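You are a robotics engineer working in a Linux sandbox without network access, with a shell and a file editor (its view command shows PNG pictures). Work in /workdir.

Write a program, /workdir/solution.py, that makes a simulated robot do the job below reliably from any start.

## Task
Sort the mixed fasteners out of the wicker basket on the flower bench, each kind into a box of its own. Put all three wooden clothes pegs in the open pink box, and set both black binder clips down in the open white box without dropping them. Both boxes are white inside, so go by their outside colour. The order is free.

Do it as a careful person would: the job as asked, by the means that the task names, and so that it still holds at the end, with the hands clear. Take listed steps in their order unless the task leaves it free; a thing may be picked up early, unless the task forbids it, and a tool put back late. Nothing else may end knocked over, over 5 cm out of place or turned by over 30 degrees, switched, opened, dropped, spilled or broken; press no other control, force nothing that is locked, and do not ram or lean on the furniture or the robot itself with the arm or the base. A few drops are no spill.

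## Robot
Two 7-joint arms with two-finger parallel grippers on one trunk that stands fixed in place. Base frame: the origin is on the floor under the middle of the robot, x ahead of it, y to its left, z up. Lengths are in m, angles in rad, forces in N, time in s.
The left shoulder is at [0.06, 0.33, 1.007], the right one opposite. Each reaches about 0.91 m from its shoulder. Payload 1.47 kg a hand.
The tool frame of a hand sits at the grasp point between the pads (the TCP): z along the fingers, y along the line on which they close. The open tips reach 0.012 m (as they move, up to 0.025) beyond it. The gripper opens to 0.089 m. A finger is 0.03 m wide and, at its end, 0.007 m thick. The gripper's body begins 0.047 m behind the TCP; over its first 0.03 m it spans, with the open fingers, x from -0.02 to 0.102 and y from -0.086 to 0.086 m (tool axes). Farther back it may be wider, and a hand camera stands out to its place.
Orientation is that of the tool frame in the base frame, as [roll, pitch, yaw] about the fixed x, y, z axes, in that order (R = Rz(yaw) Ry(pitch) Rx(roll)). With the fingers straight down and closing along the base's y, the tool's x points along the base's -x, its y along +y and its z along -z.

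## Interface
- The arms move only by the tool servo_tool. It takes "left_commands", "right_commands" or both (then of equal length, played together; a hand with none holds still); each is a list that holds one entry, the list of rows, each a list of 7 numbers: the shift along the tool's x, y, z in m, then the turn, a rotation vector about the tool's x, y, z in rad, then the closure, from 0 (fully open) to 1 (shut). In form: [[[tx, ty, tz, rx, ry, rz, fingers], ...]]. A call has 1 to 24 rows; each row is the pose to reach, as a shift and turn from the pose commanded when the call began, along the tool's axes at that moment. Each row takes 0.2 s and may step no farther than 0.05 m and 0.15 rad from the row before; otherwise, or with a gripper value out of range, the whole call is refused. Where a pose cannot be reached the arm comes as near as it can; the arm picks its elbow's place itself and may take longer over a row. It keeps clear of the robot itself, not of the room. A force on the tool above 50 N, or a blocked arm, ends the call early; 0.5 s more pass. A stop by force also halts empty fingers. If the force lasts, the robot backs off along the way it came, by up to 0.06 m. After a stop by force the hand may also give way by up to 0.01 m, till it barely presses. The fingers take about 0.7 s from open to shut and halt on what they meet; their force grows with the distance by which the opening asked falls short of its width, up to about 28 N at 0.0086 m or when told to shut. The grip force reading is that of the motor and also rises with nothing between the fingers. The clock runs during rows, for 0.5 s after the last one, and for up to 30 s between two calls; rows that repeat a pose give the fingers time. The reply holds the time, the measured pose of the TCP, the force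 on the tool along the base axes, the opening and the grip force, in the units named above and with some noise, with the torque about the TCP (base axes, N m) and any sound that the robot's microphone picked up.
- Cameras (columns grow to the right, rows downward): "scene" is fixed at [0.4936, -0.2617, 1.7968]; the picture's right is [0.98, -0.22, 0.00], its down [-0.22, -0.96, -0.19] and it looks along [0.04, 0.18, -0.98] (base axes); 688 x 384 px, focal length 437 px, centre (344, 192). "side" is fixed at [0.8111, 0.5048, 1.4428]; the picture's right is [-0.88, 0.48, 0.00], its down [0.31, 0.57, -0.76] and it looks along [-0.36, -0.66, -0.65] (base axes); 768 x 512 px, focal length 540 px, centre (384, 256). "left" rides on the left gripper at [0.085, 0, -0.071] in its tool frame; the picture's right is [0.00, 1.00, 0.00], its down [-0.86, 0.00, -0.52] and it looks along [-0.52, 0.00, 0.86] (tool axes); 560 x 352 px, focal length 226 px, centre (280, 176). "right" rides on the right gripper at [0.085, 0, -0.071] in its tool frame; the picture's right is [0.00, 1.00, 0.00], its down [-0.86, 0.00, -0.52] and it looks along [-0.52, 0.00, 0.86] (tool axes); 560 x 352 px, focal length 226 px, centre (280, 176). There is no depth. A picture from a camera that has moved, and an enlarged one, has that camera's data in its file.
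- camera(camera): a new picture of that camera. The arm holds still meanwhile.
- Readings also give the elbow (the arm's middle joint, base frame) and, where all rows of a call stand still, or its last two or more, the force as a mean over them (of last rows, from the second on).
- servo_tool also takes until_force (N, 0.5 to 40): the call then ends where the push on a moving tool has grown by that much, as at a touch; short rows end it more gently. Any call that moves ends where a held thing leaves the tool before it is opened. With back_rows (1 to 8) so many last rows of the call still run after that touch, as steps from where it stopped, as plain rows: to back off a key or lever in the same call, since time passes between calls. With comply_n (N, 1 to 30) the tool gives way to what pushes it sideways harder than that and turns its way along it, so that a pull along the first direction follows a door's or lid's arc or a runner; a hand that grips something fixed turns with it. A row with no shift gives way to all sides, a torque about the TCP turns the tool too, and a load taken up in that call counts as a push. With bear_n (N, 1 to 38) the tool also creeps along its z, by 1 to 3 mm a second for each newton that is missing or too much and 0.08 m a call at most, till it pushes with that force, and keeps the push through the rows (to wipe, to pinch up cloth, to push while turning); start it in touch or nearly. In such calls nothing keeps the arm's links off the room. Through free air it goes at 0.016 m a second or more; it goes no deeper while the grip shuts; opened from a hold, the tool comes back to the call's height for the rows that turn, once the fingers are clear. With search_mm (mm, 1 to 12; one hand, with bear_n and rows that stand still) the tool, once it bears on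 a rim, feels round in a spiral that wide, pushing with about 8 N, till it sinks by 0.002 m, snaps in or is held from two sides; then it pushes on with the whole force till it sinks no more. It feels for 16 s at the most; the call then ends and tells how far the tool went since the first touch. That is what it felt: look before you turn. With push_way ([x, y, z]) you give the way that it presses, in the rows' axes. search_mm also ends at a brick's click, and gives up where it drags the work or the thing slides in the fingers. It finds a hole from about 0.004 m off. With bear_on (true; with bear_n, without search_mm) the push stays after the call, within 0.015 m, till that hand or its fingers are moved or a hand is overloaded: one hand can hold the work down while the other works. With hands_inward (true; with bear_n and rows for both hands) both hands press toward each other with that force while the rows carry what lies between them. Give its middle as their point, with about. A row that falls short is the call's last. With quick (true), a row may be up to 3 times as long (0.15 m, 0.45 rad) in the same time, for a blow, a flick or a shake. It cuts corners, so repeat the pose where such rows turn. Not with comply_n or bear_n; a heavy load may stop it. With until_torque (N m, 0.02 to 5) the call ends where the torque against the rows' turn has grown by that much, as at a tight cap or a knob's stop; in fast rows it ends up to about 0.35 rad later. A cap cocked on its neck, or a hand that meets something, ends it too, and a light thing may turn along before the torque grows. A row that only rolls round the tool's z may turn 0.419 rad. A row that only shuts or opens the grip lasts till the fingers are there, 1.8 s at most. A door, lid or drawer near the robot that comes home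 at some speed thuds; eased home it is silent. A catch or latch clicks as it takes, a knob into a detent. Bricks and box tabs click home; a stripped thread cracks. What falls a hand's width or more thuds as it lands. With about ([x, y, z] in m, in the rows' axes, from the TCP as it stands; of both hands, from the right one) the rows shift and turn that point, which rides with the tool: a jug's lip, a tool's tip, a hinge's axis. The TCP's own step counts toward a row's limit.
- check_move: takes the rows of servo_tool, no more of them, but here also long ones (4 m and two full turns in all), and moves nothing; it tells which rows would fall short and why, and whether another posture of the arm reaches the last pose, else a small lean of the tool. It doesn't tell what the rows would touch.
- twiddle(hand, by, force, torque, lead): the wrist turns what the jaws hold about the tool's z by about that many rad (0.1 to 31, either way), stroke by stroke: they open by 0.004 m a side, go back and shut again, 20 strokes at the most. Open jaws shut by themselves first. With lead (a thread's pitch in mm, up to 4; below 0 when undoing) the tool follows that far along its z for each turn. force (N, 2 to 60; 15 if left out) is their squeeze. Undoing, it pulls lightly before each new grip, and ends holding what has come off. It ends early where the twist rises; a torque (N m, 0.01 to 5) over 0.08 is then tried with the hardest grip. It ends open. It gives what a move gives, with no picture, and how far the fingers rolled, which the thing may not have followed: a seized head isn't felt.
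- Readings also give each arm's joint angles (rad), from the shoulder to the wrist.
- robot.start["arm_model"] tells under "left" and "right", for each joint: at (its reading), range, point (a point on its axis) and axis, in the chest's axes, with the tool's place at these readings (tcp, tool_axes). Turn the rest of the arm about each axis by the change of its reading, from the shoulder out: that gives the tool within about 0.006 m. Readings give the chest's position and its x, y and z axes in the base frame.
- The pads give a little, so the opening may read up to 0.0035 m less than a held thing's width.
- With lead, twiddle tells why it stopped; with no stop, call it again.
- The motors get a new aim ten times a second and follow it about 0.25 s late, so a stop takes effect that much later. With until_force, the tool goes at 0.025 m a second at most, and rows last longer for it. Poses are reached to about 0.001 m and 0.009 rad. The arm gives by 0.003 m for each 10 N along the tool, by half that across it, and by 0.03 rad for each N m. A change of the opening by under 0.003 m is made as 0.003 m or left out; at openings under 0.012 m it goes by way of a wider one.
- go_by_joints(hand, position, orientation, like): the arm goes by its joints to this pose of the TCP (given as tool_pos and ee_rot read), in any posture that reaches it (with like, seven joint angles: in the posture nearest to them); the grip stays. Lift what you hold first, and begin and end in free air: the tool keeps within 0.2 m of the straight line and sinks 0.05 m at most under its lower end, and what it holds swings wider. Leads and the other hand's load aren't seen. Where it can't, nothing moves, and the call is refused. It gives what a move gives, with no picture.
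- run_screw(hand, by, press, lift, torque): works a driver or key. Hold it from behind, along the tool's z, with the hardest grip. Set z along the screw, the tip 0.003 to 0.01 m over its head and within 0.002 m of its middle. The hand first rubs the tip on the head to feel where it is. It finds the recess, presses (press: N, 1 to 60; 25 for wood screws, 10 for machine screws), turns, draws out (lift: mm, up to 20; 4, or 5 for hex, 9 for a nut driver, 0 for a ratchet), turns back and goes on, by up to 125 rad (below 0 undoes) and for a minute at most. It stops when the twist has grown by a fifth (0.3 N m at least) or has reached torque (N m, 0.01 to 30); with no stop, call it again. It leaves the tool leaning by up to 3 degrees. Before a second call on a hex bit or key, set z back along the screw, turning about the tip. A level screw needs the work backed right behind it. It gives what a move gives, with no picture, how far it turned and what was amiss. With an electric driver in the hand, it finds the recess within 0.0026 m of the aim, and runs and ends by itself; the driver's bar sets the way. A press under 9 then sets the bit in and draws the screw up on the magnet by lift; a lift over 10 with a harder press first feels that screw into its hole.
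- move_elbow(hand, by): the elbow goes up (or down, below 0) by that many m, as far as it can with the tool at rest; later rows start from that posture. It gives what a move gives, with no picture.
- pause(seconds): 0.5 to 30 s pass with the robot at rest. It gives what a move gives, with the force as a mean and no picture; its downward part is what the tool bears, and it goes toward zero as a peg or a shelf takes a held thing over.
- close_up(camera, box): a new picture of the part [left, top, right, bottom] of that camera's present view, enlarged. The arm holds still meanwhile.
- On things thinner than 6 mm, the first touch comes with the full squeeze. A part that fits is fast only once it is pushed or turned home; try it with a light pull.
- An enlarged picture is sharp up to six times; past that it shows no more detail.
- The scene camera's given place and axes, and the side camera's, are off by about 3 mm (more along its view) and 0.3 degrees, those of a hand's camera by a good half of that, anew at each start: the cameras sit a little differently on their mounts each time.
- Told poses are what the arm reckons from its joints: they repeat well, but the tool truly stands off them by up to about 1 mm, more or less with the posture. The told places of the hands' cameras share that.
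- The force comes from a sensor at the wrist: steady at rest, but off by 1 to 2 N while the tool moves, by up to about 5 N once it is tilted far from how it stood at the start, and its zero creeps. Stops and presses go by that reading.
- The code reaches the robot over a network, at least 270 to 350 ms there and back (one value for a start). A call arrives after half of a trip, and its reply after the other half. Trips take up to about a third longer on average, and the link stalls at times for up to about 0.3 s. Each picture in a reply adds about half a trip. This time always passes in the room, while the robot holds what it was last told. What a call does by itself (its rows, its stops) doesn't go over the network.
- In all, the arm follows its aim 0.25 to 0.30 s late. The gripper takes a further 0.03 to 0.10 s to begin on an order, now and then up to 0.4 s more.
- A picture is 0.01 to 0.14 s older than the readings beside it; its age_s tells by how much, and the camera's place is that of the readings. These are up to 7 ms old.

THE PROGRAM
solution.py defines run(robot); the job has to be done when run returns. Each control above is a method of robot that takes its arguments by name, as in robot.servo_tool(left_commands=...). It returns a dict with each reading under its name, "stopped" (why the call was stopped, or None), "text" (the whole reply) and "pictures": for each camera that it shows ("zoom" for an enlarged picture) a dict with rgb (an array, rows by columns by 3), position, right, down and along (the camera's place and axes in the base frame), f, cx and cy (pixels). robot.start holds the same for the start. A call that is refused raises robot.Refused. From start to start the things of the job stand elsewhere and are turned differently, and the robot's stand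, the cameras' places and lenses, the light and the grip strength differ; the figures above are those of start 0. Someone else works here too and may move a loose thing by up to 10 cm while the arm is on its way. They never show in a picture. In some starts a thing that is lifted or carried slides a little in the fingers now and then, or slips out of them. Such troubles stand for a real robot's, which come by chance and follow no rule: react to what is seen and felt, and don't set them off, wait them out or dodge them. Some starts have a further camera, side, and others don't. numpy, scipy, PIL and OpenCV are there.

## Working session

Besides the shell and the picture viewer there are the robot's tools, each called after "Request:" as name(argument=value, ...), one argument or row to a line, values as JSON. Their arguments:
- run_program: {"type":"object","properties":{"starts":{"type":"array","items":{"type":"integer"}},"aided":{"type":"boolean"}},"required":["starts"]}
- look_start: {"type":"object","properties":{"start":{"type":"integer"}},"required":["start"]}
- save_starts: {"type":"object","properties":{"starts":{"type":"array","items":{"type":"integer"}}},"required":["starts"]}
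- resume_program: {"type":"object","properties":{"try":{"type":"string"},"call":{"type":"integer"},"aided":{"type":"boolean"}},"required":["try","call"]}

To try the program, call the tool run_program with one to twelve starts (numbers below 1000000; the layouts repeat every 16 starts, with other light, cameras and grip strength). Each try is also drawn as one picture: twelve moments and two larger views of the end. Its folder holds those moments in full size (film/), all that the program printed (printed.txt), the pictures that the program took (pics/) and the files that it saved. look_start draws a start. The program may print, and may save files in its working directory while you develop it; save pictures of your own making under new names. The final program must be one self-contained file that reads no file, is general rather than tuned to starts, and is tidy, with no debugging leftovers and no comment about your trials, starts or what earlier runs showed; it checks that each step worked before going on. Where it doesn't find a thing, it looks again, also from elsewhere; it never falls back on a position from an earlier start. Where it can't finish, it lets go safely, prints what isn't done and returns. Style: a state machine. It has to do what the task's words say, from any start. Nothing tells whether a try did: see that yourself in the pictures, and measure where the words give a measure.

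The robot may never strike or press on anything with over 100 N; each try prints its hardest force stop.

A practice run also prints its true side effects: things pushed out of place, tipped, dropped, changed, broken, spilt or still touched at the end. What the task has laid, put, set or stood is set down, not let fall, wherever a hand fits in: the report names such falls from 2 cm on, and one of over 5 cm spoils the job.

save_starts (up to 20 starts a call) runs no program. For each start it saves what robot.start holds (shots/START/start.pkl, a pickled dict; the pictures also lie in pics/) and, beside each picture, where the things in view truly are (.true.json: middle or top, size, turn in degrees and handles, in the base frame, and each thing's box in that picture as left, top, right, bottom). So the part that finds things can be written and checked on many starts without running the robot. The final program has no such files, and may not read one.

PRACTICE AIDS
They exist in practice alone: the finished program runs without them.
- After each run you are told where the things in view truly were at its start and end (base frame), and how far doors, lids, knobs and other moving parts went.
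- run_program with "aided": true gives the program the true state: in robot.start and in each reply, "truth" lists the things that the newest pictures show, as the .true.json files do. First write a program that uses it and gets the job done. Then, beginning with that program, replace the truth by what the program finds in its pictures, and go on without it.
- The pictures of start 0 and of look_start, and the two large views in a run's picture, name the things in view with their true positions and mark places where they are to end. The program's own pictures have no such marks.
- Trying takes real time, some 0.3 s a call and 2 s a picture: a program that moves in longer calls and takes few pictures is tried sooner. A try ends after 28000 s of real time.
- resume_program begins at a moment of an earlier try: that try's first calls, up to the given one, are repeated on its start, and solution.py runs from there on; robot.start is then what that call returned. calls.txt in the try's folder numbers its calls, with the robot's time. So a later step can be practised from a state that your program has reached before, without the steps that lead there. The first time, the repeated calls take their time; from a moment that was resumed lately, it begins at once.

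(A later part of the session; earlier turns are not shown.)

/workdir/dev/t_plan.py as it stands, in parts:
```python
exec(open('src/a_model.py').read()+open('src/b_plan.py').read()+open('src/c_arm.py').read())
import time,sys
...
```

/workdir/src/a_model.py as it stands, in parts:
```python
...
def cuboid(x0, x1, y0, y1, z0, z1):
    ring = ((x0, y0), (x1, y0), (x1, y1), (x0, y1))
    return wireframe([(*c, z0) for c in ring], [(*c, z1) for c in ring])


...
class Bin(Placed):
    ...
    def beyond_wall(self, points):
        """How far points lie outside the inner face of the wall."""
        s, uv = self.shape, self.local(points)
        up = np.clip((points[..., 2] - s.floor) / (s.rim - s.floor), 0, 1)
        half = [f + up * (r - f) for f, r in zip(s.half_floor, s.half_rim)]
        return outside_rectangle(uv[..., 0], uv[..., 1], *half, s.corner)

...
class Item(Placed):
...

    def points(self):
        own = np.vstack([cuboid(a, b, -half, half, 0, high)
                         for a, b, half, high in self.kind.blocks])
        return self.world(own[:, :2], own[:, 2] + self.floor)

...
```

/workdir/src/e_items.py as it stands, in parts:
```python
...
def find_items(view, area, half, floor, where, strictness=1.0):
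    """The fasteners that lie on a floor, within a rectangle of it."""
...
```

```bash
cd /workdir; cat src/d_see.py src/e_items.py
```

```text
# ---------------------------------------------------------------- pictures

class View:
    """A picture with its camera. Solids are point sets that hide what lies behind them."""

    def __init__(self, picture, solids=(), camera_error=0.0, cast=1.0):
        self.rgb = (np.asarray(picture["rgb"]) / cast).astype(np.float32)
        self.position = np.asarray(picture["position"], float) + camera_error
        self.axes = np.array([picture["right"], picture["down"], picture["along"]], float)
        self.f, self.centre = picture["f"], np.array([picture["cx"], picture["cy"]])
        hidden = np.zeros(self.rgb.shape[:2], np.uint8)
        for solid in solids:
            outline = cv2.convexHull(self.project(solid).clip(-9000, 9000).astype(np.int32))
            cv2.fillConvexPoly(hidden, outline, 1)
        margin = np.ones((int(self.f / 25) | 1,) * 2)
        self.free = 1.0 - cv2.dilate(hidden, margin).astype(np.float32)

    def project(self, points):
        own = (np.asarray(points, float) - self.position) @ self.axes.T
        return self.centre + self.f * own[..., :2] / np.maximum(own[..., 2:], 1e-3)

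    def blurred(self, grain, z):
        """The picture without detail finer than the grain, at that height."""
        sigma = 0.45 * grain * self.f / max(self.position[2] - z, 0.05)
        return cv2.GaussianBlur(self.rgb, (0, 0), max(sigma, 0.3))

    def sample(self, points, image=None):
        """The colours at a grid of points, and which of the points are in plain view."""
        at = (self.project(points) - 0.5).astype(np.float32)
        colours = cv2.remap(self.rgb if image is None else image, at, None, cv2.INTER_LINEAR,
                            borderMode=cv2.BORDER_REPLICATE)
        return colours, cv2.remap(self.free, at, None, cv2.INTER_LINEAR) > 0.99


def grid(half_u, half_v, grain):
    """Plane coordinates of a picture whose columns run along u and rows along v."""
    u, v = (np.arange(-n, n + 1) * grain for n in (round(half_u / grain), round(half_v / grain)))
    return np.stack(np.meshgrid(u, v), -1)


def ramp(x, zero, one):
    return np.clip((x - zero) / (one - zero), 0, 1)


def logarithm(rgb):
    return np.log(rgb + 12.0)


def box_mean(image, columns, rows):
    return cv2.blur(image.astype(np.float32), (int(columns) | 1, int(rows) | 1),
                    borderType=cv2.BORDER_CONSTANT)


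def shifted(image, columns, rows):
    """At each pixel, the value that lies so many columns and rows away."""
    move = np.array([[1, 0, -columns], [0, 1, -rows]], np.float32)
    return cv2.warpAffine(image, move, image.shape[1::-1])


def whitish(rgb):
    top = rgb.max(-1) + 1
    return ramp(rgb.min(-1) / top, 0.55, 0.70) * ramp(top, 35, 70)


def tan_coloured(rgb):
    r, g, b = np.moveaxis(logarithm(rgb), -1, 0)
    return ramp(r - b, 0.18, 0.32) * ramp(r - g, -0.02, 0.05) * ramp(g - b, 0.05, 0.15)


# ---------------------------------------------------------------- finding the containers

def rim_outline(shape):
    """Half sizes and height of the rim's outer edge."""
    return np.add(shape.half_rim, shape.wall), shape.rim - shape.wall / 2 * (shape is BASKET)


def rim_candidates(view, shape, middle, radius):
    """Places where four straight edges at rim height enclose the right colour, best first."""
    half, z = rim_outline(shape)
    grain, colour = (0.004, tan_coloured) if shape is BASKET else (0.0025, whitish)
    image, (hu, hv) = view.blurred(grain, z), half / grain
    uv = grid(*[radius + half.max() + 0.01] * 2, grain)
    near, found = np.linalg.norm(uv, axis=-1) < radius, []
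    for yaw in rad(np.arange(0, 180 if shape is BASKET else 90, 3)):
        frame = Placed(middle, yaw)
        rgb, seen = view.sample(frame.world(uv, z), image)
        level, inner = logarithm(rgb), cv2.erode(seen.astype(np.float32), np.ones((3, 3)))
        score = box_mean(np.where(seen, colour(rgb), 0.6), 1.8 * hu, 1.8 * hv) ** 4
        for du, dv in ((1, 0), (0, 1)):
            slope = cv2.Sobel(level, -1, du, dv, scale=0.125) * inner[..., None]
            slope = box_mean(slope, 1 + 12 * dv, 1 + 12 * du)
            for side in (-1, 1):
                edge = np.linalg.norm(np.maximum(-side * slope, 0), axis=-1)
                edge = np.where(inner > 0, edge / (edge + 0.12), 0.2)
                edge = cv2.dilate(edge, np.ones((1 + 2 * dv, 1 + 2 * du)))
                edge = box_mean(edge, 1 + 1.6 * hu * dv, 1 + 1.6 * hv * du)
                score *= np.sqrt(np.abs(shifted(edge, side * hu * du, side * hv * dv)))
        score *= near
        peaks = (score == cv2.dilate(score, np.ones((21, 21)))) & (score > 0.04)
        found += [(float(s), Bin(frame.world(at, z)[:2], yaw, shape))
                  for s, at in zip(score[peaks], uv[peaks])]
    kept = []
    for score, candidate in sorted(found, key=lambda c: -c[0]):
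        if all(np.linalg.norm(candidate.xy - k.xy) > 1.7 * half.min() for _, k in kept):
            kept.append((score, candidate))
    return kept


def fit_rim(view, guess):
    """Lay the rim's outline on the edges near it. Gives the container, by how much it looks
    too large, and the share of the outline that found its edge."""
    half, z = rim_outline(guess.shape)
    normals = np.repeat([(1, 0), (0, 1), (-1, 0), (0, -1)], 6, axis=0)
    tangents = normals[:, ::-1] * (-1, 1)
    lengths = (np.abs(tangents) @ half - guess.shape.corner * 1.5 - 0.004) / 3
    places = normals * half + tangents * (np.tile(np.arange(6) - 2.5, 4) * lengths)[:, None]
    lever = places[:, 0] * normals[:, 1] - places[:, 1] * normals[:, 0]
    design = np.column_stack([normals, lever, np.ones(24)])
    image, fit, excess = view.blurred(guess.shape.wall / 5, z), guess, 0.0
    for span in (0.009, 0.005, 0.003):
        offsets, weights = np.zeros(24), np.zeros(24)
        across = excess + np.arange(-span, span + 1e-6, 0.00025)
        for k in range(24):
            along = np.linspace(-0.5, 0.5, 25)[:, None, None] * lengths[k] * tangents[k]
            rgb, seen = view.sample(
                fit.world(places[k] + along + across[:, None] * normals[k], z), image)
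            if seen.all():
                profile = np.sqrt(rgb).mean(0)
                slope = ndimage.gaussian_filter1d(profile, 2, axis=0, order=1, mode="nearest")
                edge = np.linalg.norm(np.minimum(slope, 0), axis=-1)
                edge *= 1 - 0.5 * ((across - excess) / span) ** 2
                offsets[k], weights[k] = across[edge.argmax()], min(edge.max() / 0.15, 1)
        step = optimize.least_squares(
            lambda x: np.append(weights * (design @ x - offsets), x * (0.05, 0.05, 0.005, 0.3)),
            np.zeros(4), loss="cauchy", f_scale=span / 6, x_scale=0.001).x
        fit, excess = Bin(fit.world(step[:2], z)[:2], fit.yaw + step[2], fit.shape), step[3]
    on_edge = np.abs(design @ step - offsets) < 0.0008 + guess.shape.wall / 8
    return fit, excess, float(np.mean(on_edge * (weights > 0.3)))


def colour_inside(view, box):
    return np.median(view.sample(box.world(grid(0.05, 0.05, 0.005), BOX.rim))[0], (0, 1))


def pinkness(view, box):
    """How much redder than its inside the box's outside is; None if no outer wall shows."""
    half, rim = rim_outline(BOX)
    inside = colour_inside(view, box)
    eye, colours = box.local(view.position), []
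    for normal in np.array([(1, 0), (0, 1), (-1, 0), (0, -1)]):
        if eye @ normal - half[0] > 0.12 * (view.position[2] - rim):
            wall = grid(0.055, 0.012, 0.004)
            rgb, seen = view.sample(box.world(normal * half + wall[..., :1] * normal[::-1],
                                              rim - 0.030 + wall[..., 1]))
            colours += list(logarithm(rgb[seen]) - logarithm(inside))
    if len(colours) < 60:
        return None
    r, g, _ = np.median(colours, 0)
    return r - g


# ---------------------------------------------------------------- finding the fasteners

MM = 0.001


def patch(u0, u1, v0, v1, slant=0.0):
    """Points, a millimetre apart, of a part of a fastener's top view (in mm)."""
    u, v = np.meshgrid(np.arange(u0, u1 + 0.1), np.arange(v0, v1 + 0.1))
    return np.column_stack([u.ravel(), (v + slant * u).ravel()])


def mirrored(points):
    return np.vstack([points, points * (1, -1)])


# For each way to lie: the height at which it shows, the turn after which it looks the same,
# the least score, and its zones (cue, points, weight). A zone of negative weight should be
# free of its cue.
LOOKS = {
    PEG: (0.014, 180, 0.50, [
        *[("plain wood", patch(u, u + 21, -2, 2), 0.4) for u in (-32, -10.5, 11)],
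        ("plain wood", mirrored(patch(-32, 32, 5.5, 8.5)), -1.0),
        ("plain wood", patch(36, 45, -2, 2), -0.4), ("plain wood", patch(-45, -36, -2, 2), -0.4)]),
    PEG_ON_SIDE: (0.008, 360, 0.55, [
        *[("light wood", patch(u, u + 19, 3.8, 4.8, 0.07) * (1, side), 0.2)
          for u in (-31, -11, 9) for side in (-1, 1)],
        ("metal", patch(-1, 1, -1, 1), 0.6), ("light wood", patch(12, 34, -1.5, 1.5), -0.5),
        ("light wood", mirrored(patch(-31, 28, 9, 11, 0.07)), -0.6)]),
    CLIP: (0.008, 360, 0.32, [
        ("black", patch(-7, 7, 1, 14), 0.6), ("black", patch(-7, 7, -14, -1), 0.6),
        ("wire", mirrored(patch(12, 36, 3, 9)), 0.25),
        ("black", mirrored(patch(-8, 8, 17, 23)), -0.8),
        ("black", patch(10, 16, -15, 15), -0.4), ("black", patch(-16, -10, -15, 15), -0.4)]),
}


def hues(rgb):
    """Redness and yellowness, both zero for grey."""
    r, g, b = np.moveaxis(np.log(rgb + 6), -1, 0)
    return r - g, g - b


def cues(rgb, seen):
    """Maps of what the surface is like, from a top view with two pixels to the millimetre."""
    rgb = np.where(seen[..., None], rgb, np.median(rgb[seen], 0))
    coarse = cv2.resize(rgb, None, fx=0.25, fy=0.25, interpolation=cv2.INTER_AREA)
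    ground = cv2.medianBlur(coarse.clip(0, 255).astype(np.uint8), 31).astype(np.float32)
    ground = cv2.resize(ground, rgb.shape[1::-1])
    soft = cv2.GaussianBlur(rgb, (0, 0), 1.0)
    light, (red, yellow) = logarithm(soft.mean(-1)), hues(soft)
    lighter = light - logarithm(ground.mean(-1))
    slope = np.hypot(*np.gradient(light))
    rough = cv2.GaussianBlur(slope, (0, 0), 1.8) / (cv2.blur(slope, (61, 61)) + 0.02)
    thin = cv2.morphologyEx(light, cv2.MORPH_TOPHAT, np.ones((7, 7)))
    wood = tan_coloured(soft) * ramp(red, 0.42, 0.32) * ramp(yellow, 0.75, 0.60)
    grey = ramp(yellow, 0.24, 0.12) * ramp(red, 0.45, 0.30)
    on_colour = ramp(np.hypot(*hues(ground)), 0.18, 0.28)
    dim = ramp(light - logarithm(np.maximum(ground.mean(-1), 70)), 0.3, 0.0)
    black = np.maximum(grey * np.maximum(ramp(lighter, -0.2, -0.5), on_colour * dim),
                       ramp(lighter, -0.45, -0.75))
    black = (255 * black * ramp(red, -0.2, -0.08)).astype(np.uint8)
    maps = {
        "plain wood": wood * ramp(rough, 0.50, 0.25) * ramp(lighter, -0.6, -0.3),
        "light wood": wood * np.maximum(ramp(lighter, -0.05, 0.2), 1 - tan_coloured(ground)),
        "black": cv2.medianBlur(black, 13) / 255,
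        "metal": ramp(np.hypot(red, yellow), 0.22, 0.12) * ramp(lighter, -0.5, -0.1),
        "wire": cv2.dilate(grey * ramp(red, -0.2, -0.08) * ramp(thin, 0.04, 0.14), np.ones((5, 5))),
    }
    return {name: cv2.GaussianBlur(np.where(seen, m, 0.15), (0, 0), 0.8)[::2, ::2].astype(np.float32)
            for name, m in maps.items()}


def likeness(zones, mean_of):
    """How well a fastener's zones show their cues, given a way to take a zone's mean."""
    score = 1.0
    for cue, points, weight in zones:
        mean = mean_of(cue, points)
        score = score * np.clip(mean if weight > 0 else 1 - mean, 0.01, 1) ** abs(weight)
    return score


def matches(maps, zones, period):
    """The poses (column, row, turn) at which the zones fit the cue maps, with their scores."""
    def everywhere(turn):
        def mean_of(cue, points):
            at = np.round(points @ turn2(turn).T).astype(int)
            low = np.minimum(at.min(0), 0)
            kernel = np.zeros((np.maximum(at.max(0), 0) - low + 1)[::-1], np.float32)
            np.add.at(kernel, tuple((at - low).T[::-1]), 1 / len(at))
            return cv2.filter2D(maps[cue], -1, kernel, anchor=tuple(map(int, -low)),
                                borderType=cv2.BORDER_CONSTANT)
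        return likeness(zones, mean_of)

    turns = rad(np.arange(0, period, 5))
    scores = np.array([everywhere(turn) for turn in turns], np.float32)
    best, found = scores.max(0), []
    peaks = np.argwhere((best == cv2.dilate(best, np.ones((9, 9)))) & (best > 0.15))
    for row, column in sorted(peaks, key=lambda at: -best[tuple(at)])[:10]:
        start = np.array([column, row, turns[scores[:, row, column].argmax()]])
        fit = optimize.minimize(
            lambda x: -likeness(zones, lambda cue, points: zone_mean(maps[cue], points, x)),
            start, method="Nelder-Mead", options=dict(
                initial_simplex=start + np.vstack([np.zeros(3), np.diag([1, 1, 0.04])]),
                xatol=0.05, fatol=0.002))
        found.append((-fit.fun, fit.x))
    return found


def zone_mean(image, points, pose):
    at = points @ turn2(pose[2]).T + pose[:2]
    return ndimage.map_coordinates(image, at.T[::-1], order=1).mean()


def find_items(view, area, half, floor, where, strictness=1.0):
    """The fasteners that lie on a floor, within a rectangle of it."""
    uv, found = grid(*np.round(half, 3), MM / 2), []
    for kind, (top, period, least, zones) in LOOKS.items():
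        rgb, seen = view.sample(area.world(uv, floor + top))
        if not seen.any():
            continue
        maps = cues(rgb, seen)
        for score, pose in matches(maps, zones, period):
            xy = area.world(uv[0, 0] + pose[:2] * MM, floor)[:2]
            if score > least * strictness:
                found.append(Item(xy, wrap(area.yaw + pose[2]), kind, floor, where, score))
    kept = []
    for item in sorted(found, key=lambda i: -i.score):
        core = item.world(patch(-6, 6, 0, 0) * MM * (1 if item.kind is CLIP else 5), floor)
        if all(np.mean(k.distance(core) < 0.001) < 0.5 for k in kept):
            kept.append(item)
    return kept


def on_runner(view, xy):
    """Whether the bench's green runner shows round this place."""
    rgb, seen = view.sample(Placed(xy, 0.0).world(grid(0.035, 0.035, MM), BENCH))
    return seen.mean() > 0.2 and np.mean(hues(rgb[seen])[0] < -0.15) > 0.22


def over_white_floor(view, box):
    rgb, seen = view.sample(box.world(grid(0.055, 0.055, 2 * MM), BOX.floor))
    return seen.any() and np.mean(np.hypot(*hues(rgb[seen])) < 0.25) > 0.5
```

```bash
cd /workdir; cat src/f_arm.py dev/wrap.py dev/build.sh
```

```text
# ---------------------------------------------------------------- the arm and its camera

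class Arm:
    """Straight moves of one hand, and its latest readings."""

    def __init__(self, robot, hand):
        self.robot, self.hand, self.reading = robot, hand, robot.start
        self.opening = self.width

    @property
    def width(self):
        return self.reading[self.hand + "_width"]

    @property
    def pose(self):
        p = np.array(self.reading[self.hand + "_tool_pos"])
        R = Rotation.from_euler("xyz", self.reading[self.hand + "_ee_rot"]).as_matrix()
        yaw, roll, dip = Rotation.from_matrix(R @ FINGERS_DOWN).as_euler("ZXY")
        return Pose(p, unwound(yaw, p, self.hand), -dip, roll)

    def play(self, path, **options):
        """One call through these poses; False if it was stopped or refused."""
        start, closure = self.pose, float(np.clip(1 - self.opening / FULL_OPENING, 0, 1))
        back = start.R.T
        rows = [[*(back @ (q.p - start.p)), *Rotation.from_matrix(back @ q.R).as_rotvec(), closure]
                for q in path]
        try:
            self.reading = self.robot.servo_tool(**{self.hand + "_commands": [rows]}, **options)
        except self.robot.Refused:
            return False
        stopped = self.reading["stopped"]
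        if stopped and "left the tool" in stopped:
            self.reading = self.robot.pause(seconds=1.0)
        return not stopped

    def grip(self, opening):
        self.opening = opening
        return self.play([self.pose] * 2)

    def move(self, *goals, step=0.04, **options):
        """Go through the goals on straight lines; False if it was stopped or fell short."""
        goals, end = list(goals), goals[-1]
        for _ in range(12):
            last, path = self.pose, []
            while goals and len(path) < 24:
                shift, turn = goals[0].p - last.p, goals[0].angles - last.angles
                count = int(max(np.linalg.norm(shift) / step, np.abs(turn).sum() / 0.13)) + 1
                path += [Pose(last.p + shift * k, *(last.angles + turn * k))
                         for k in np.arange(1, count + 1) / count]
                if len(path) <= 24:
                    last = goals.pop(0)
            if not self.play(path[:24], **options):
                return False
            if not goals:
                break
        return (np.linalg.norm(self.pose.p - end.p) < 0.004
                and np.abs(self.pose.angles - end.angles).max() < 0.05)

    def rise(self):
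        """Straight up to where the hand is free to travel."""
        for _ in range(2):
            if self.pose.p[2] < CARRY_Z - 0.005:
                self.move(self.pose.at_height(CARRY_Z), step=0.02)


class Camera:
    """The hand camera, corrected for its mounting error and for the colour of the light."""

    def __init__(self, arm):
        self.arm, self.error, self.cast = arm, np.zeros(3), np.ones(3)

    def go_to(self, place, yaw=0.0, pitch=rad(22)):
        pose = Pose(np.zeros(3), unwound(yaw, place), pitch)
        self.arm.rise()
        self.arm.move(pose.shifted(place - pose.R @ CAMERA_IN_TOOL))

    def as_view(self, picture, solids):
        pose = self.arm.pose
        fingers = [pose.carry(part) for part in finger_parts(self.arm.width)]
        return View(picture, [*fingers, *solids], pose.R @ self.error, self.cast)

    def look(self, solids=()):
        hand = self.arm.hand
        return self.as_view(self.arm.robot.camera(camera=hand)["pictures"][hand], solids)

    def close_up(self, view, area, half, z, solids=()):
        """An enlarged picture of a level rectangle; the view itself if that isn't in it."""
        at = view.project(area.world(np.multiply(half, [(1, 1), (1, -1), (-1, 1), (-1, -1)]), z))
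        low, high = np.maximum(at.min(0), 0), np.minimum(at.max(0), view.rgb.shape[1::-1])
        if (high - low).min() < 30:
            return view
        reply = self.arm.robot.close_up(camera=self.arm.hand, box=[*map(float, (*low, *high))])
        return self.as_view(reply["pictures"]["zoom"], solids)


# ---- development wrapper: records every call
import pickle as _pickle


class _Recorder:
    def __init__(self, robot):
        self._robot, self.start, self.Refused = robot, robot.start, robot.Refused
        self.log, self.notes, self.tag = [("start", "", robot.start)], [], ""

    def __getattr__(self, name):
        def call(**k):
            try:
                r = getattr(self._robot, name)(**k)
            except self.Refused as e:
                print("REFUSED", self.tag, e)
                raise
            self.log.append((name, self.tag, dict(r, args={a: b for a, b in k.items() if "commands" not in a})))
            if r.get("stopped") and "as much as was asked" not in r["stopped"]:
                print("[%d] %s STOP" % (len(self.log) - 1, self.tag), r["stopped"][:40], r.get("right_tool_pos"))
            return r
        return call


def run(robot):
    rec = _Recorder(robot)
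    job, trace = Job(rec), []
    def plain(i): return i and (i.where, "C" if i.kind is CLIP else "P" if i.kind is PEG else "V", i.xy.round(4).tolist(), round(float(np.degrees(i.yaw))), round(float(i.score), 2))
    def pose(q): return q and (q.p.round(4).tolist(), np.degrees(q.angles).round(1).tolist())
    for st in State:
        if st is State.DONE: continue
        def wrapped(f=getattr(job, st.name.lower()), name=st.name.lower()):
            rec.tag, first = name, len(rec.log)
            if name in ("survey", "grasp", "drag", "lower", "release", "search", "count"): trace.append(name[:2] + (plain(job.item)[1] if name in ("grasp", "drag") else ""))
            nxt = f()
            rec.notes.append(dict(state=name, first=first, last=len(rec.log) - 1, item=plain(job.item), items=[plain(i) for i in job.items], at=pose(job.arm.pose), width=job.arm.width,
                plan=job.plan and (*pose(job.plan.pose), round(job.plan.opening, 4)), target=pose(job.target), dest=job.destination, error=job.camera.error.tolist(), cast=job.camera.cast.tolist(),
                bins={k: (b.xy.round(4).tolist(), round(float(np.degrees(b.yaw)), 1)) for k, b in job.bins.items()}))
            return nxt
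        setattr(job, st.name.lower(), wrapped)
    try:
        job.run()
    finally:
        print(" ".join(trace).replace(" lo re", "+"))
        _pickle.dump(rec.log, open("log.pkl", "wb")); _pickle.dump(rec.notes, open("notes.pkl", "wb"))
#!/bin/sh
cd /workdir; cat src/[a-g]_*.py > solution.py
[ "$1" = final ] || cat dev/wrap.py >> solution.py
python3 -c "import runpy; runpy.run_path('solution.py')" && wc -l solution.py
```

```bash
cd /workdir; cat src/g_job.py
```

```text
# ---------------------------------------------------------------- the job

class State(Enum):
    PARK = auto()
    SURVEY = auto()
    CALIBRATE = auto()
    INSPECT = auto()
    CHOOSE = auto()
    APPROACH = auto()
    GRASP = auto()
    DRAG = auto()
    CARRY = auto()
    LOWER = auto()
    RELEASE = auto()
    CHECK = auto()
    COUNT = auto()
    SEARCH = auto()
    FINISH = auto()
    DONE = auto()


LEFT_HAND_PARKED = np.array([0.25, 0.36, 1.16])
SURVEY_PLACES = np.array([(0.43, -0.12, 1.30), (0.45, -0.38, 1.28), (0.45, 0.10, 1.28),
                          (0.56, -0.22, 1.26), (0.36, -0.26, 1.30)])
SEARCH_PLACES = list(itertools.product((0.40, 0.52, 0.64), np.arange(-0.50, 0.35, 0.14)))
MOST_VISITS = 30
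MOST_FAILURES = 4
AWKWARD = 9.0


class Job:
    """Each state is the method of its name, which returns the next state."""

    def __init__(self, robot):
        self.arm, self.left_arm = Arm(robot, "right"), Arm(robot, "left")
        self.camera = Camera(self.arm)
        self.visits = Counter()
        self.bins = {}
        self.items = []
        self.failed = []
        self.unchecked = []
        self.searched = []
        self.last_seen = SURVEY_PLACES[0, :2]
        self.item = self.plan = self.destination = self.target = None
        self.refusals = 0

    def run(self):
        state = State.PARK
        while state is not State.DONE:
            self.visits[state] += 1
            if self.visits[state] > MOST_VISITS and not self.holding():
                state = State.FINISH
            state = getattr(self, state.name.lower())()

    # ------------------------------------------------------------ what is known

    def holding(self):
        return self.arm.opening == 0 and self.arm.width > 0.004

    def inside(self, name):
        return [i for i in self.items if i.where == name]

    def others(self, item):
        return [i for i in self.items if i is not item]

    def failures(self, item):
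        return sum(f.kind.box == item.kind.box and np.linalg.norm(f.xy - item.xy) < 0.012
                   for f in self.failed)

    def to_do(self):
        return [i for i in self.items if i.where != i.kind.box and self.failures(i) < MOST_FAILURES]

    def missing(self):
        have = Counter(i.where for i in self.items if i.where == i.kind.box)
        return Counter(WANTED) - have

    def refit(self, name, view):
        """Find a container again near its last place; its contents move with it."""
        old = self.bins[name]
        near = [b for score, b in rim_candidates(view, old.shape, old.xy, 0.125) if score > 0.22]
        for guess in sorted(near, key=lambda b: np.linalg.norm(b.xy - old.xy)):
            new, _, share = fit_rim(view, guess)
            if share > 0.45:
                turn = wrap(new.yaw - old.yaw, np.pi / 2 if old.shape is BOX else np.pi)
                new = self.bins[name] = replace(new, yaw=old.yaw + turn)
                for item in self.inside(name):
                    item.xy, item.yaw = new.world(old.local(item.xy), 0.0)[:2], item.yaw + turn
                return True
        return False

    def look_into(self, name, aside=(0.0, 0.0)):
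        """Take stock of a container from above; False if it isn't there."""
        shape = self.bins[name].shape
        self.arm.rise()
        self.arm.opening = FULL_OPENING
        for _ in range(3):
            was = self.bins[name]
            if shape is BASKET:
                self.camera.go_to(was.world(aside, 1.14), wrap(was.yaw + np.pi / 2, np.pi))
            else:
                yaw = azimuth(was.xy) + np.clip(self.arm.pose.yaw - azimuth(was.xy), -2.0, 2.0)
                self.camera.go_to(was.world(aside, 1.06), yaw)
            view = self.camera.look()
            if not self.refit(name, view):
                return False
            if np.linalg.norm(self.bins[name].xy - was.xy) < 0.02:
                break
        here, half = self.bins[name], np.add(shape.half_floor, 0.012)
        view = self.camera.close_up(view, here, half, shape.floor + 0.01)
        self.items = ([i for i in self.items if i.where != name]
                      + find_items(view, here, half, shape.floor, name))
        return True

    def look_on_bench(self, place):
        area, half = Placed(place, 0.0), (0.11, 0.14)
        solids = [b.solid() for b in self.bins.values()]
        self.camera.go_to(area.world((0, 0), 1.10), pitch=rad(28))
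        view = self.camera.close_up(self.camera.look(solids), area, half, BENCH, solids)
        for item in find_items(view, area, half, BENCH, "bench"):
            whole = outside_rectangle(*area.local(item.xy), *half) < -0.045
            known = clearance(item.world([(0, 0)], BENCH), self.items) < 0.003
            if whole and not known and item.kind.box in self.missing() and on_runner(view, item.xy):
                self.items.append(item)

    def look_again_at_item(self):
        """Take the chosen item's place from a close picture; False if it has gone."""
        old, half = self.item, (0.07, 0.07)
        view = self.camera.close_up(self.camera.look(), old, half, old.floor + 0.01)
        self.items = self.others(old)
        for new in find_items(view, old, half, old.floor, old.where, strictness=0.85):
            if new.kind.box == old.kind.box and np.linalg.norm(new.xy - old.xy) < 0.012:
                self.item = new
                self.items.append(new)
                return True
        return False

    def try_again(self):
        """Note a failure at the chosen item, and come up with empty fingers."""
        self.failed.append(self.item)
        if self.holding():
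            self.arm.grip(self.arm.width + RELEASE)
        self.arm.rise()
        if self.item.where in WANTED:
            self.unchecked.append(self.item.where)
        if self.item.where == "bench":
            self.last_seen, self.searched = self.item.xy, []
        return State.CHECK

    def lost(self):
        """The item has left the fingers, and may have fallen anywhere near."""
        print(f"The {self.item.kind.name} slipped out.")
        self.last_seen, self.searched, self.unchecked = self.arm.pose.p[:2], [], list(WANTED)
        self.arm.rise()
        return State.CHECK

    # ------------------------------------------------------------ states

    def park(self):
        self.left_arm.move(Pose(LEFT_HAND_PARKED, self.left_arm.pose.yaw))
        return State.SURVEY

    def survey(self):
        """Find the basket, and tell the boxes apart by their outer walls."""
        found = {}
        self.arm.opening = FULL_OPENING
        for place in np.roll(SURVEY_PLACES, 1 - self.visits[State.SURVEY], axis=0):
            self.camera.go_to(place, pitch=rad(31))
            view = self.camera.look()
            for shape, number in ((BASKET, 1), (BOX, 2)):
                for score, guess in rim_candidates(view, shape, place[:2] + (0.08, 0), 0.42)[:number]:
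                    fit, _, share = fit_rim(view, guess)
                    if share < 0.6 or score < (0.2 if shape is BASKET else 0.36):
                        continue
                    if shape is BASKET:
                        found.setdefault("basket", fit)
                    elif (pink := pinkness(view, fit)) is not None:
                        found.setdefault("pink" if pink > 0.16 else "white", fit)
            if len(found) == 3:
                self.bins, self.items = found, []
                self.unchecked = list(WANTED) if self.visits[State.CHOOSE] else []
                return State.CHECK if self.camera.error.any() else State.CALIBRATE
        print("Not found:", ", ".join(sorted({"basket", *WANTED} - set(found))))
        return State.SURVEY if self.visits[State.SURVEY] < 2 else State.FINISH

    def calibrate(self):
        """See the white box from opposite sides: the two fits differ by twice the camera's
        offset, the rim's size tells its height, and the inside tells the colour of white."""
        fits = []
        for side in (-1, 1):
            box = self.bins["white"]
            self.camera.go_to(box.world((0, 0), 1.06), azimuth(box.xy) + side * np.pi / 2)
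            view = self.camera.look()
            if not self.refit("white", view):
                return State.SURVEY
            fits.append(fit_rim(view, self.bins["white"]))
        (first, excess_1, _), (second, excess_2, _) = fits
        too_large = (excess_1 + excess_2) / 2 / rim_outline(BOX)[0][0]
        error = np.array([*(first.xy - second.xy) / 2, -too_large * (view.position[2] - BOX.rim)])
        if np.linalg.norm(error[:2]) > 0.006:
            return State.CALIBRATE if self.visits[State.CALIBRATE] < 3 else State.CHECK
        white = colour_inside(view, second)
        self.camera.error, self.camera.cast = error @ self.arm.pose.R, white / white.mean()
        return State.CHECK

    def check(self):
        """See what lies in the boxes whose contents may have changed."""
        while self.unchecked:
            if not self.look_into(self.unchecked.pop()):
                return State.SURVEY
        return State.INSPECT

    def inspect(self):
        return State.CHOOSE if self.look_into("basket") else State.SURVEY

    def choose(self):
        """Take the easiest item next; one that is awkward to reach is dragged free first."""
        plans = [(item, *plan_grasp(item, self.bins.values(), self.others(item)))
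                 for item in self.to_do()]
        if not plans:
            return State.COUNT
        self.item, self.plan, cost = min(plans, key=lambda p: min(p[2], 20) + 4 * self.failures(p[0]))
        drag_first = self.failures(self.item) in ((0, 2) if cost > AWKWARD else (2,))
        return State.DRAG if self.plan is None or drag_first else State.APPROACH

    def approach(self):
        self.arm.opening = self.plan.opening
        if self.arm.move(self.plan.entry.at_height(CARRY_Z)) and self.look_again_at_item():
            self.plan, _ = plan_grasp(self.item, self.bins.values(), self.others(self.item),
                                      self.plan.pose.yaw)
            if self.plan:
                return State.GRASP
        return self.try_again()

    def grasp(self):
        arm, plan = self.arm, self.plan
        arm.opening = plan.opening
        if (arm.move(plan.entry.at_height(CARRY_Z))
                and arm.move(plan.entry.shifted((0, 0, 0.01)), until_force=5)):
            arm.move(plan.entry, plan.pose, step=0.004, until_force=4)
        if np.linalg.norm(arm.pose.p - plan.pose.p) > 0.004:
            return self.try_again()
        arm.grip(0.0)
        self.items = self.others(self.item)
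        if abs(arm.width - self.item.kind.width) > (0.003 if self.item.kind is CLIP else 0.006):
            return self.try_again()
        arm.move(plan.entry, plan.entry.at_height(CARRY_Z), step=0.025)
        self.destination, self.refusals = self.item.kind.box, 0
        return State.CARRY if self.holding() else self.lost()

    def drag(self):
        """Press lightly on the item with shut fingers, and draw it away from what is in the way."""
        arm = self.arm
        self.camera.go_to(self.item.world((0, 0), 1.06), azimuth(self.item.xy))
        if not self.look_again_at_item():
            return self.try_again()
        item, view = self.item, self.camera.look()
        plan = plan_drag(item, self.bins.values(), self.others(item),
                         lambda xy: item.where != "bench" or on_runner(view, xy))
        if plan:
            pose, by = plan
            arm.opening = 0.001
            if (arm.move(pose.at_height(CARRY_Z))
                    and arm.move(pose.shifted((0, 0, 0.014)), until_force=5)
                    and not arm.move(pose.shifted((0, 0, -0.010)), step=0.001, until_force=2.5)):
                arm.move(arm.pose.shifted(by), step=0.003, bear_n=3, push_way=[*-pose.R[2]])
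                if item.where == "bench":
                    item.xy = item.xy + by[:2]
        return self.try_again()

    def carry(self):
        """Bring the item over its destination, and aim by a picture taken there."""
        arm, name, yaw = self.arm, self.destination, None
        arm.rise()
        settled = False
        for _ in range(5):
            into, inside = self.bins[name], self.inside(name)
            self.target = plan_set_down(self.plan, into, self.bins.values(), inside,
                                        len(inside) + 1 < WANTED.get(name, 0), yaw)
            if self.target is None:
                break
            arrived = arm.move(self.target.at_height(CARRY_Z), step=0.03)
            if not self.holding():
                return self.lost()
            if settled and arrived:
                return State.LOWER
            if not self.find_while_holding(name):
                break
            settled = np.linalg.norm(self.bins[name].xy - into.xy) < 0.015
            yaw = self.target.yaw if settled else None
        if not self.holding():
            return self.lost()
        if name == "basket":
            return State.FINISH
        self.destination = "basket"
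        return State.CARRY

    def find_while_holding(self, name):
        for height in (None, 1.12, 1.20):
            if height:
                self.camera.go_to(self.bins[name].world((0, 0), height), self.arm.pose.yaw)
            held = self.arm.pose.carry(self.plan.held_points())
            if self.refit(name, self.camera.look([held])):
                return True
        return False

    def lower(self):
        """Go down till the item rests on the floor. If something else stops the hand, aim
        again; after that, put the item back to take it afresh."""
        arm, into = self.arm, self.bins[self.destination]
        if arm.move(self.target.shifted((0, 0, 0.010)), until_force=4):
            arm.move(self.target.shifted((0, 0, -0.009)), step=0.001, until_force=3)
        if not self.holding():
            return self.lost()
        is_down = arm.pose.p[2] - self.target.p[2] < (0.022 if self.refusals else 0.012)
        if is_down and (into.shape is BASKET or over_white_floor(self.camera.look(), into)):
            return State.RELEASE
        self.refusals += 1
        if self.refusals > 1:
            self.destination = "basket"
        return State.CARRY if self.refusals < 5 else State.FINISH

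    def release(self):
        self.arm.grip(self.arm.width + RELEASE)
        self.arm.rise()
        self.searched = []
        if self.destination in WANTED:
            self.unchecked.append(self.destination)
        return State.CHECK

    def count(self):
        """With nothing left to fetch, count what is in both boxes."""
        if not all(self.look_into(name) for name in WANTED):
            return State.SURVEY
        if self.to_do():
            return State.CHOOSE
        return State.SEARCH if self.missing() else State.FINISH

    def search(self):
        """Look for what is missing: over the bench, then in the containers from aside."""
        self.arm.opening = FULL_OPENING
        for place in sorted(SEARCH_PLACES, key=lambda p: np.linalg.norm(p - self.last_seen)):
            in_basket = self.bins["basket"].beyond_rim(np.array(place)) < -0.03
            if place not in self.searched and not in_basket:
                self.searched.append(place)
                self.look_on_bench(np.array(place))
                if self.to_do():
                    return State.CHOOSE
        for name, side in itertools.product(self.bins, (-0.4, 0.4)):
            if (name, side) not in self.searched:
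                self.searched.append((name, side))
                if not self.look_into(name, side * np.array(self.bins[name].shape.half_floor)):
                    return State.SURVEY
                if self.to_do() or not self.missing():
                    return State.CHOOSE
        return State.FINISH

    def finish(self):
        arm = self.arm
        if self.holding():
            arm.move(arm.pose.at_height(BENCH + 0.02), until_force=3)
            arm.grip(arm.width + RELEASE)
        arm.rise()
        arm.opening = FULL_OPENING
        arm.move(arm.pose.at_height(max(arm.pose.p[2], CARRY_Z + 0.12)))
        for name, number in self.missing().items():
            kind = PEG if name == PEG.box else CLIP
            print(f"Not done: {number} {kind.name}(s) not seen in the {name} box.")
        if not self.missing():
            print("Done: three pegs are in the pink box and two clips in the white one.")
        return State.DONE


def run(robot):
    Job(robot).run()
```

```bash
cd /workdir; ls runs; cat dev/t_items.py; cat dev/t_maps.py; cat dev/pp.py; cat dev/notes.py; cat dev/data.py
```

```text
002_start0
003_start17
004_start0
004_start18
005_start0
005_start18
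006_start18
007_start17
008_start17
009_start1
009_start3
009_start4
009_start6
009_start7
009_start9
010_start1
010_start3
010_start4
010_start6
011_start32
011_start33
011_start34
011_start35
011_start36
011_start37
011_start38
011_start39
012_start40
012_start41
012_start43
013_start50
from t_bins import *
from multiprocessing import Pool
cv2.setNumThreads(1)
def cast_of(run):
    i,tag,p,T,s=next(pics(run,'over')); v=View(p); b=tb(T,'gift box',BOX)[1]
    c=np.median(v.sample(b.world(grid(.05,.05,.005),BOX.rim))[0],(0,1)); return c/c.mean()
def truth(T):
    out=[]
    for t in T['clothes peg']+T['binder clip']:
        xy,yaw=np.array(t['centre'][:2]),rad(t['yaw'])+np.pi
        kind=CLIP if t['name']=='binder clip' else PEG_ON_SIDE if 45<t['tilt']<135 else PEG
        if kind is CLIP: xy=xy-.016*np.array([np.cos(yaw),np.sin(yaw)])
        if t['centre'][2]<.79: out.append(Item(xy,yaw,kind,0,''))
    return out
NAME={PEG:'P',PEG_ON_SIDE:'V',CLIP:'C'}
def one(a):
    run,(i,tag,p,T,s),cast=a
    B=tb(T,'wicker basket',BASKET)[0]; boxes=tb(T,'gift box',BOX); sol=solids(s)
    mid=View(p).position+0; v=View(p,sol,0,cast)
    d=v.axes[2]+v.axes[0]*(280-v.centre[0])/v.f+v.axes[1]*(p['rgb'].shape[0]/2-v.centre[1])/v.f; mid=(mid+d*(.755-mid[2])/d[2])[:2]
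    if tag in('basketz','hoverz') : area,half,floor=B,BASKET.half_floor,BASKET.floor
    elif tag=='afterz': area,half,floor=min(boxes,key=lambda b:np.linalg.norm(b.xy-mid)),(.066,.066),BOX.floor
    else:
        area,half,floor=Placed(mid,0),(.11,.17),BENCH
        for b in boxes+[B]:
            h=rim_outline(b.shape)[0]; c=cuboid(-h[0],h[0],-h[1],h[1],BENCH,b.shape.rim); sol.append(b.world(c[:,:2],c[:,2]))
        v=View(p,sol,0,cast)
    t0=time.time(); F=find_items(v,area,half,floor,'',.12); dt=time.time()-t0
    res=[]; used=set()
    for t in truth(T):
        if outside_rectangle(*area.local(t.xy),*half)>0: continue
        vis=v.sample(t.world(t.local(t.points())[None],floor+.012))[1].mean()
        m=[f for f in F if f.kind.box==t.kind.box and np.linalg.norm(f.xy-t.xy)<.012]
        if m:
            f=m[0]; used.add(id(f)); res.append((NAME[t.kind],NAME[f.kind],f.score,*(t.local(f.xy)*1e3),np.degrees(wrap(f.yaw-t.yaw,2*np.pi if t.kind is CLIP else np.pi)),vis))
        elif vis>.9: res.append((NAME[t.kind],'-',0,0,0,0,vis))
    res+=[('-',NAME[f.kind],f.score,*(f.xy*1e3),0,1) for f in F if id(f) not in used]
    return [(run[-11:],i,tag)+r for r in res],dt
if __name__=='__main__':
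    jobs=[]
    for run in sorted(glob.glob('/workdir/runs/01[012]_*')):
        c=cast_of(run); P=list(pics(run,*sys.argv[1:]))
        jobs+=[(run,p,c) for p in P]
    with Pool(2) as pool: R=pool.map(one,jobs)
    print(len(jobs),'time',np.mean([r[1] for r in R])); R=sum([r[0] for r in R],[])
    for k in 'PVC':
        g=[r for r in R if r[3]==k and r[4]==k and r[-1]>.9]
        if g: print(k,len(g),'score pct',np.percentile([r[5] for r in g],[0,5,25,50]).round(2),'err mean',np.mean([r[6:8] for r in g],0).round(1),'p95',np.percentile(np.abs([r[6:9] for r in g]),95,axis=0).round(1),'| false',sorted([round(float(r[5]),2) for r in R if r[3]=='-' and r[4]==k])[::-1][:8])
    bad=[r for r in R if r[-1]>.9 and ((r[3]!='-' and (r[3]!=r[4] or r[5]<.5 or abs(r[8])>12)) or (r[3]=='-' and r[5]>(.5 if r[4]=='V' else .35)))]
    print(len(bad))
    for r in sorted(bad,key=lambda r:-r[5] if r[3]=='-' else r[5]-1)[:16]: print(*r[:5],*np.round(r[5:9],2))
from t_items import *
ims=[]
for a in sys.argv[2:]:
    run,idx=a.split(':'); run=glob.glob('/workdir/runs/*'+run)[-1]
    i,tag,p,T,s=[x for x in pics(run) if x[0]==int(idx)][0]
    v=View(p,solids(s),0,cast_of(run)); B=tb(T,'wicker basket',BASKET)[0]
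    d=v.axes[2]+v.axes[0]*(280-v.centre[0])/v.f+v.axes[1]*(p['rgb'].shape[0]/2-v.centre[1])/v.f; mid=(v.position+d*(.755-v.position[2])/d[2])[:2]
    rgb,seen=v.sample(Placed(mid,-np.pi/2).world(grid(.14,.09,.0005),.76)); M=cues(rgb,seen)
    ims.append(rgb.clip(0,255).astype(np.uint8))
    for names in sys.argv[1].split('/'):
        m=np.stack([M[n]*(3 if n=='wire' else 1) for n in (names.split(',')*3)[:3]],-1)
        ims.append(cv2.resize((m*255).clip(0,255).astype(np.uint8),rgb.shape[1::-1]))
show(ims,len(sys.argv[1].split('/'))+1)
import sys; sys.path.insert(0,'/workdir/dev')
from data import *
ims=[]; cache={}
for a in sys.argv[2:]:
    run,idx=a.split(':'); run=sorted(glob.glob('/workdir/runs/*'+run))[-1]
    L=cache.setdefault(run,None) or pickle.load(open(run+'/log.pkl','rb')); cache={run:L}
    for i in idx.split(','):
        im=list(L[int(i)][2]['pictures'].values())[0]['rgb']; k=min(480/im.shape[1],302/im.shape[0])
        ims.append(label(cv2.resize(im,None,fx=k,fy=k,interpolation=cv2.INTER_AREA),f'{run[-3:]} {i} {L[int(i)][1]}'))
show(ims,int(sys.argv[1]))
import pickle,sys,glob,numpy as np
run=sorted(glob.glob('/workdir/runs/*'+sys.argv[1]))[-1]; only=sys.argv[2:]
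N=pickle.load(open(run+'/notes.pkl','rb')); L=pickle.load(open(run+'/log.pkl','rb'))
for n in N:
    s=n['state']
    if only and s not in only: continue
    o=f"{n['first']}-{n['last']} {s} "; d=lambda k:((np.array(n['at'][0])-n[k][0])*1e3).round(1).tolist()
    if s in('survey','calibrate'): o+=str(n['bins'])+str(np.round(n['error'],4))
    elif s in('check','inspect','count','search'): o+=' '.join(f'{i[0][0]}:{i[1]}{np.round(i[2],3).tolist()}{i[3]}/{i[4]}' for i in n['items'] if (i[0]=='basket')==(s=='inspect'))
    elif s in('choose','approach','drag'): o+=f"{n['item']} {n['plan'] and n['plan'][1:]}"
    elif s=='grasp': o+=f"w {n['width']}"
    elif s=='carry': o+=f"{n['dest']} {n['bins'].get(n['dest'])} {n['target']}"
    elif s=='lower': o+=f"off {d('target')} w {n['width']}"
    else: continue
    print(o)
import pickle,glob,numpy as np,cv2,sys
from PIL import Image
sys.path.insert(0,'/workdir/dev')
from mont import mont
def load(*names):
    ns={}
    exec('\n'.join(open(f'/workdir/src/{n}.py').read() for n in names),ns); return ns
def pics(run,*tags):
    L=pickle.load(open(run+'/log.pkl','rb')); T={}; state=None
    for i,(n,tag,r) in enumerate(L):
        if 'right_tool_pos' in r: state=r
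        for name in {t['name'] for t in r.get('truth',[])}:
            if n!='close_up' or name not in T: T[name]=[t for t in r['truth'] if t['name']==name]
        if n in('camera','close_up') and (not tags or tag in tags):
            yield i,tag,list(r['pictures'].values())[0],dict(T),state
def show(ims,cols,out='/workdir/dev/a.png'): Image.fromarray(mont(ims,cols)).save(out)
def label(im,s):
    im=np.ascontiguousarray(im).copy(); cv2.putText(im,str(s),(5,16),0,.5,(255,255,0),1,cv2.LINE_AA); return im
```

```bash
cd /workdir; python3 - <<'E'
import re
p='src/a_model.py'; s=open(p).read()
s=s.replace('''    def points(self):
        own = np.vstack([cuboid(a, b, -half, half, 0, high)
                         for a, b, half, high in self.kind.blocks])
''','''    def points(self, blocks=None):
        own = np.vstack([cuboid(a, b, -half, half, 0, high)
                         for a, b, half, high in self.kind.blocks[:blocks]])
''')
open(p,'w').write(s)
p='src/g_job.py'; s=open(p).read()
s=s.replace('''        self.items = ([i for i in self.items if i.where != name]
                      + find_items(view, here, half, shape.floor, name))
''','''        self.items = [i for i in self.items if i.where != name]
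        self.items += [i for i in find_items(view, here, half, shape.floor, name)
                       if here.beyond_wall(i.points(blocks=1)).max() < 0.005]
''')
open(p,'w').write(s)
E
sed -i "s/find_items(v,area,half,floor,'',.12)/find_items(v,area,half,floor,'',.4)/" dev/t_items.py
dev/build.sh
```

```text
1253 solution.py
```

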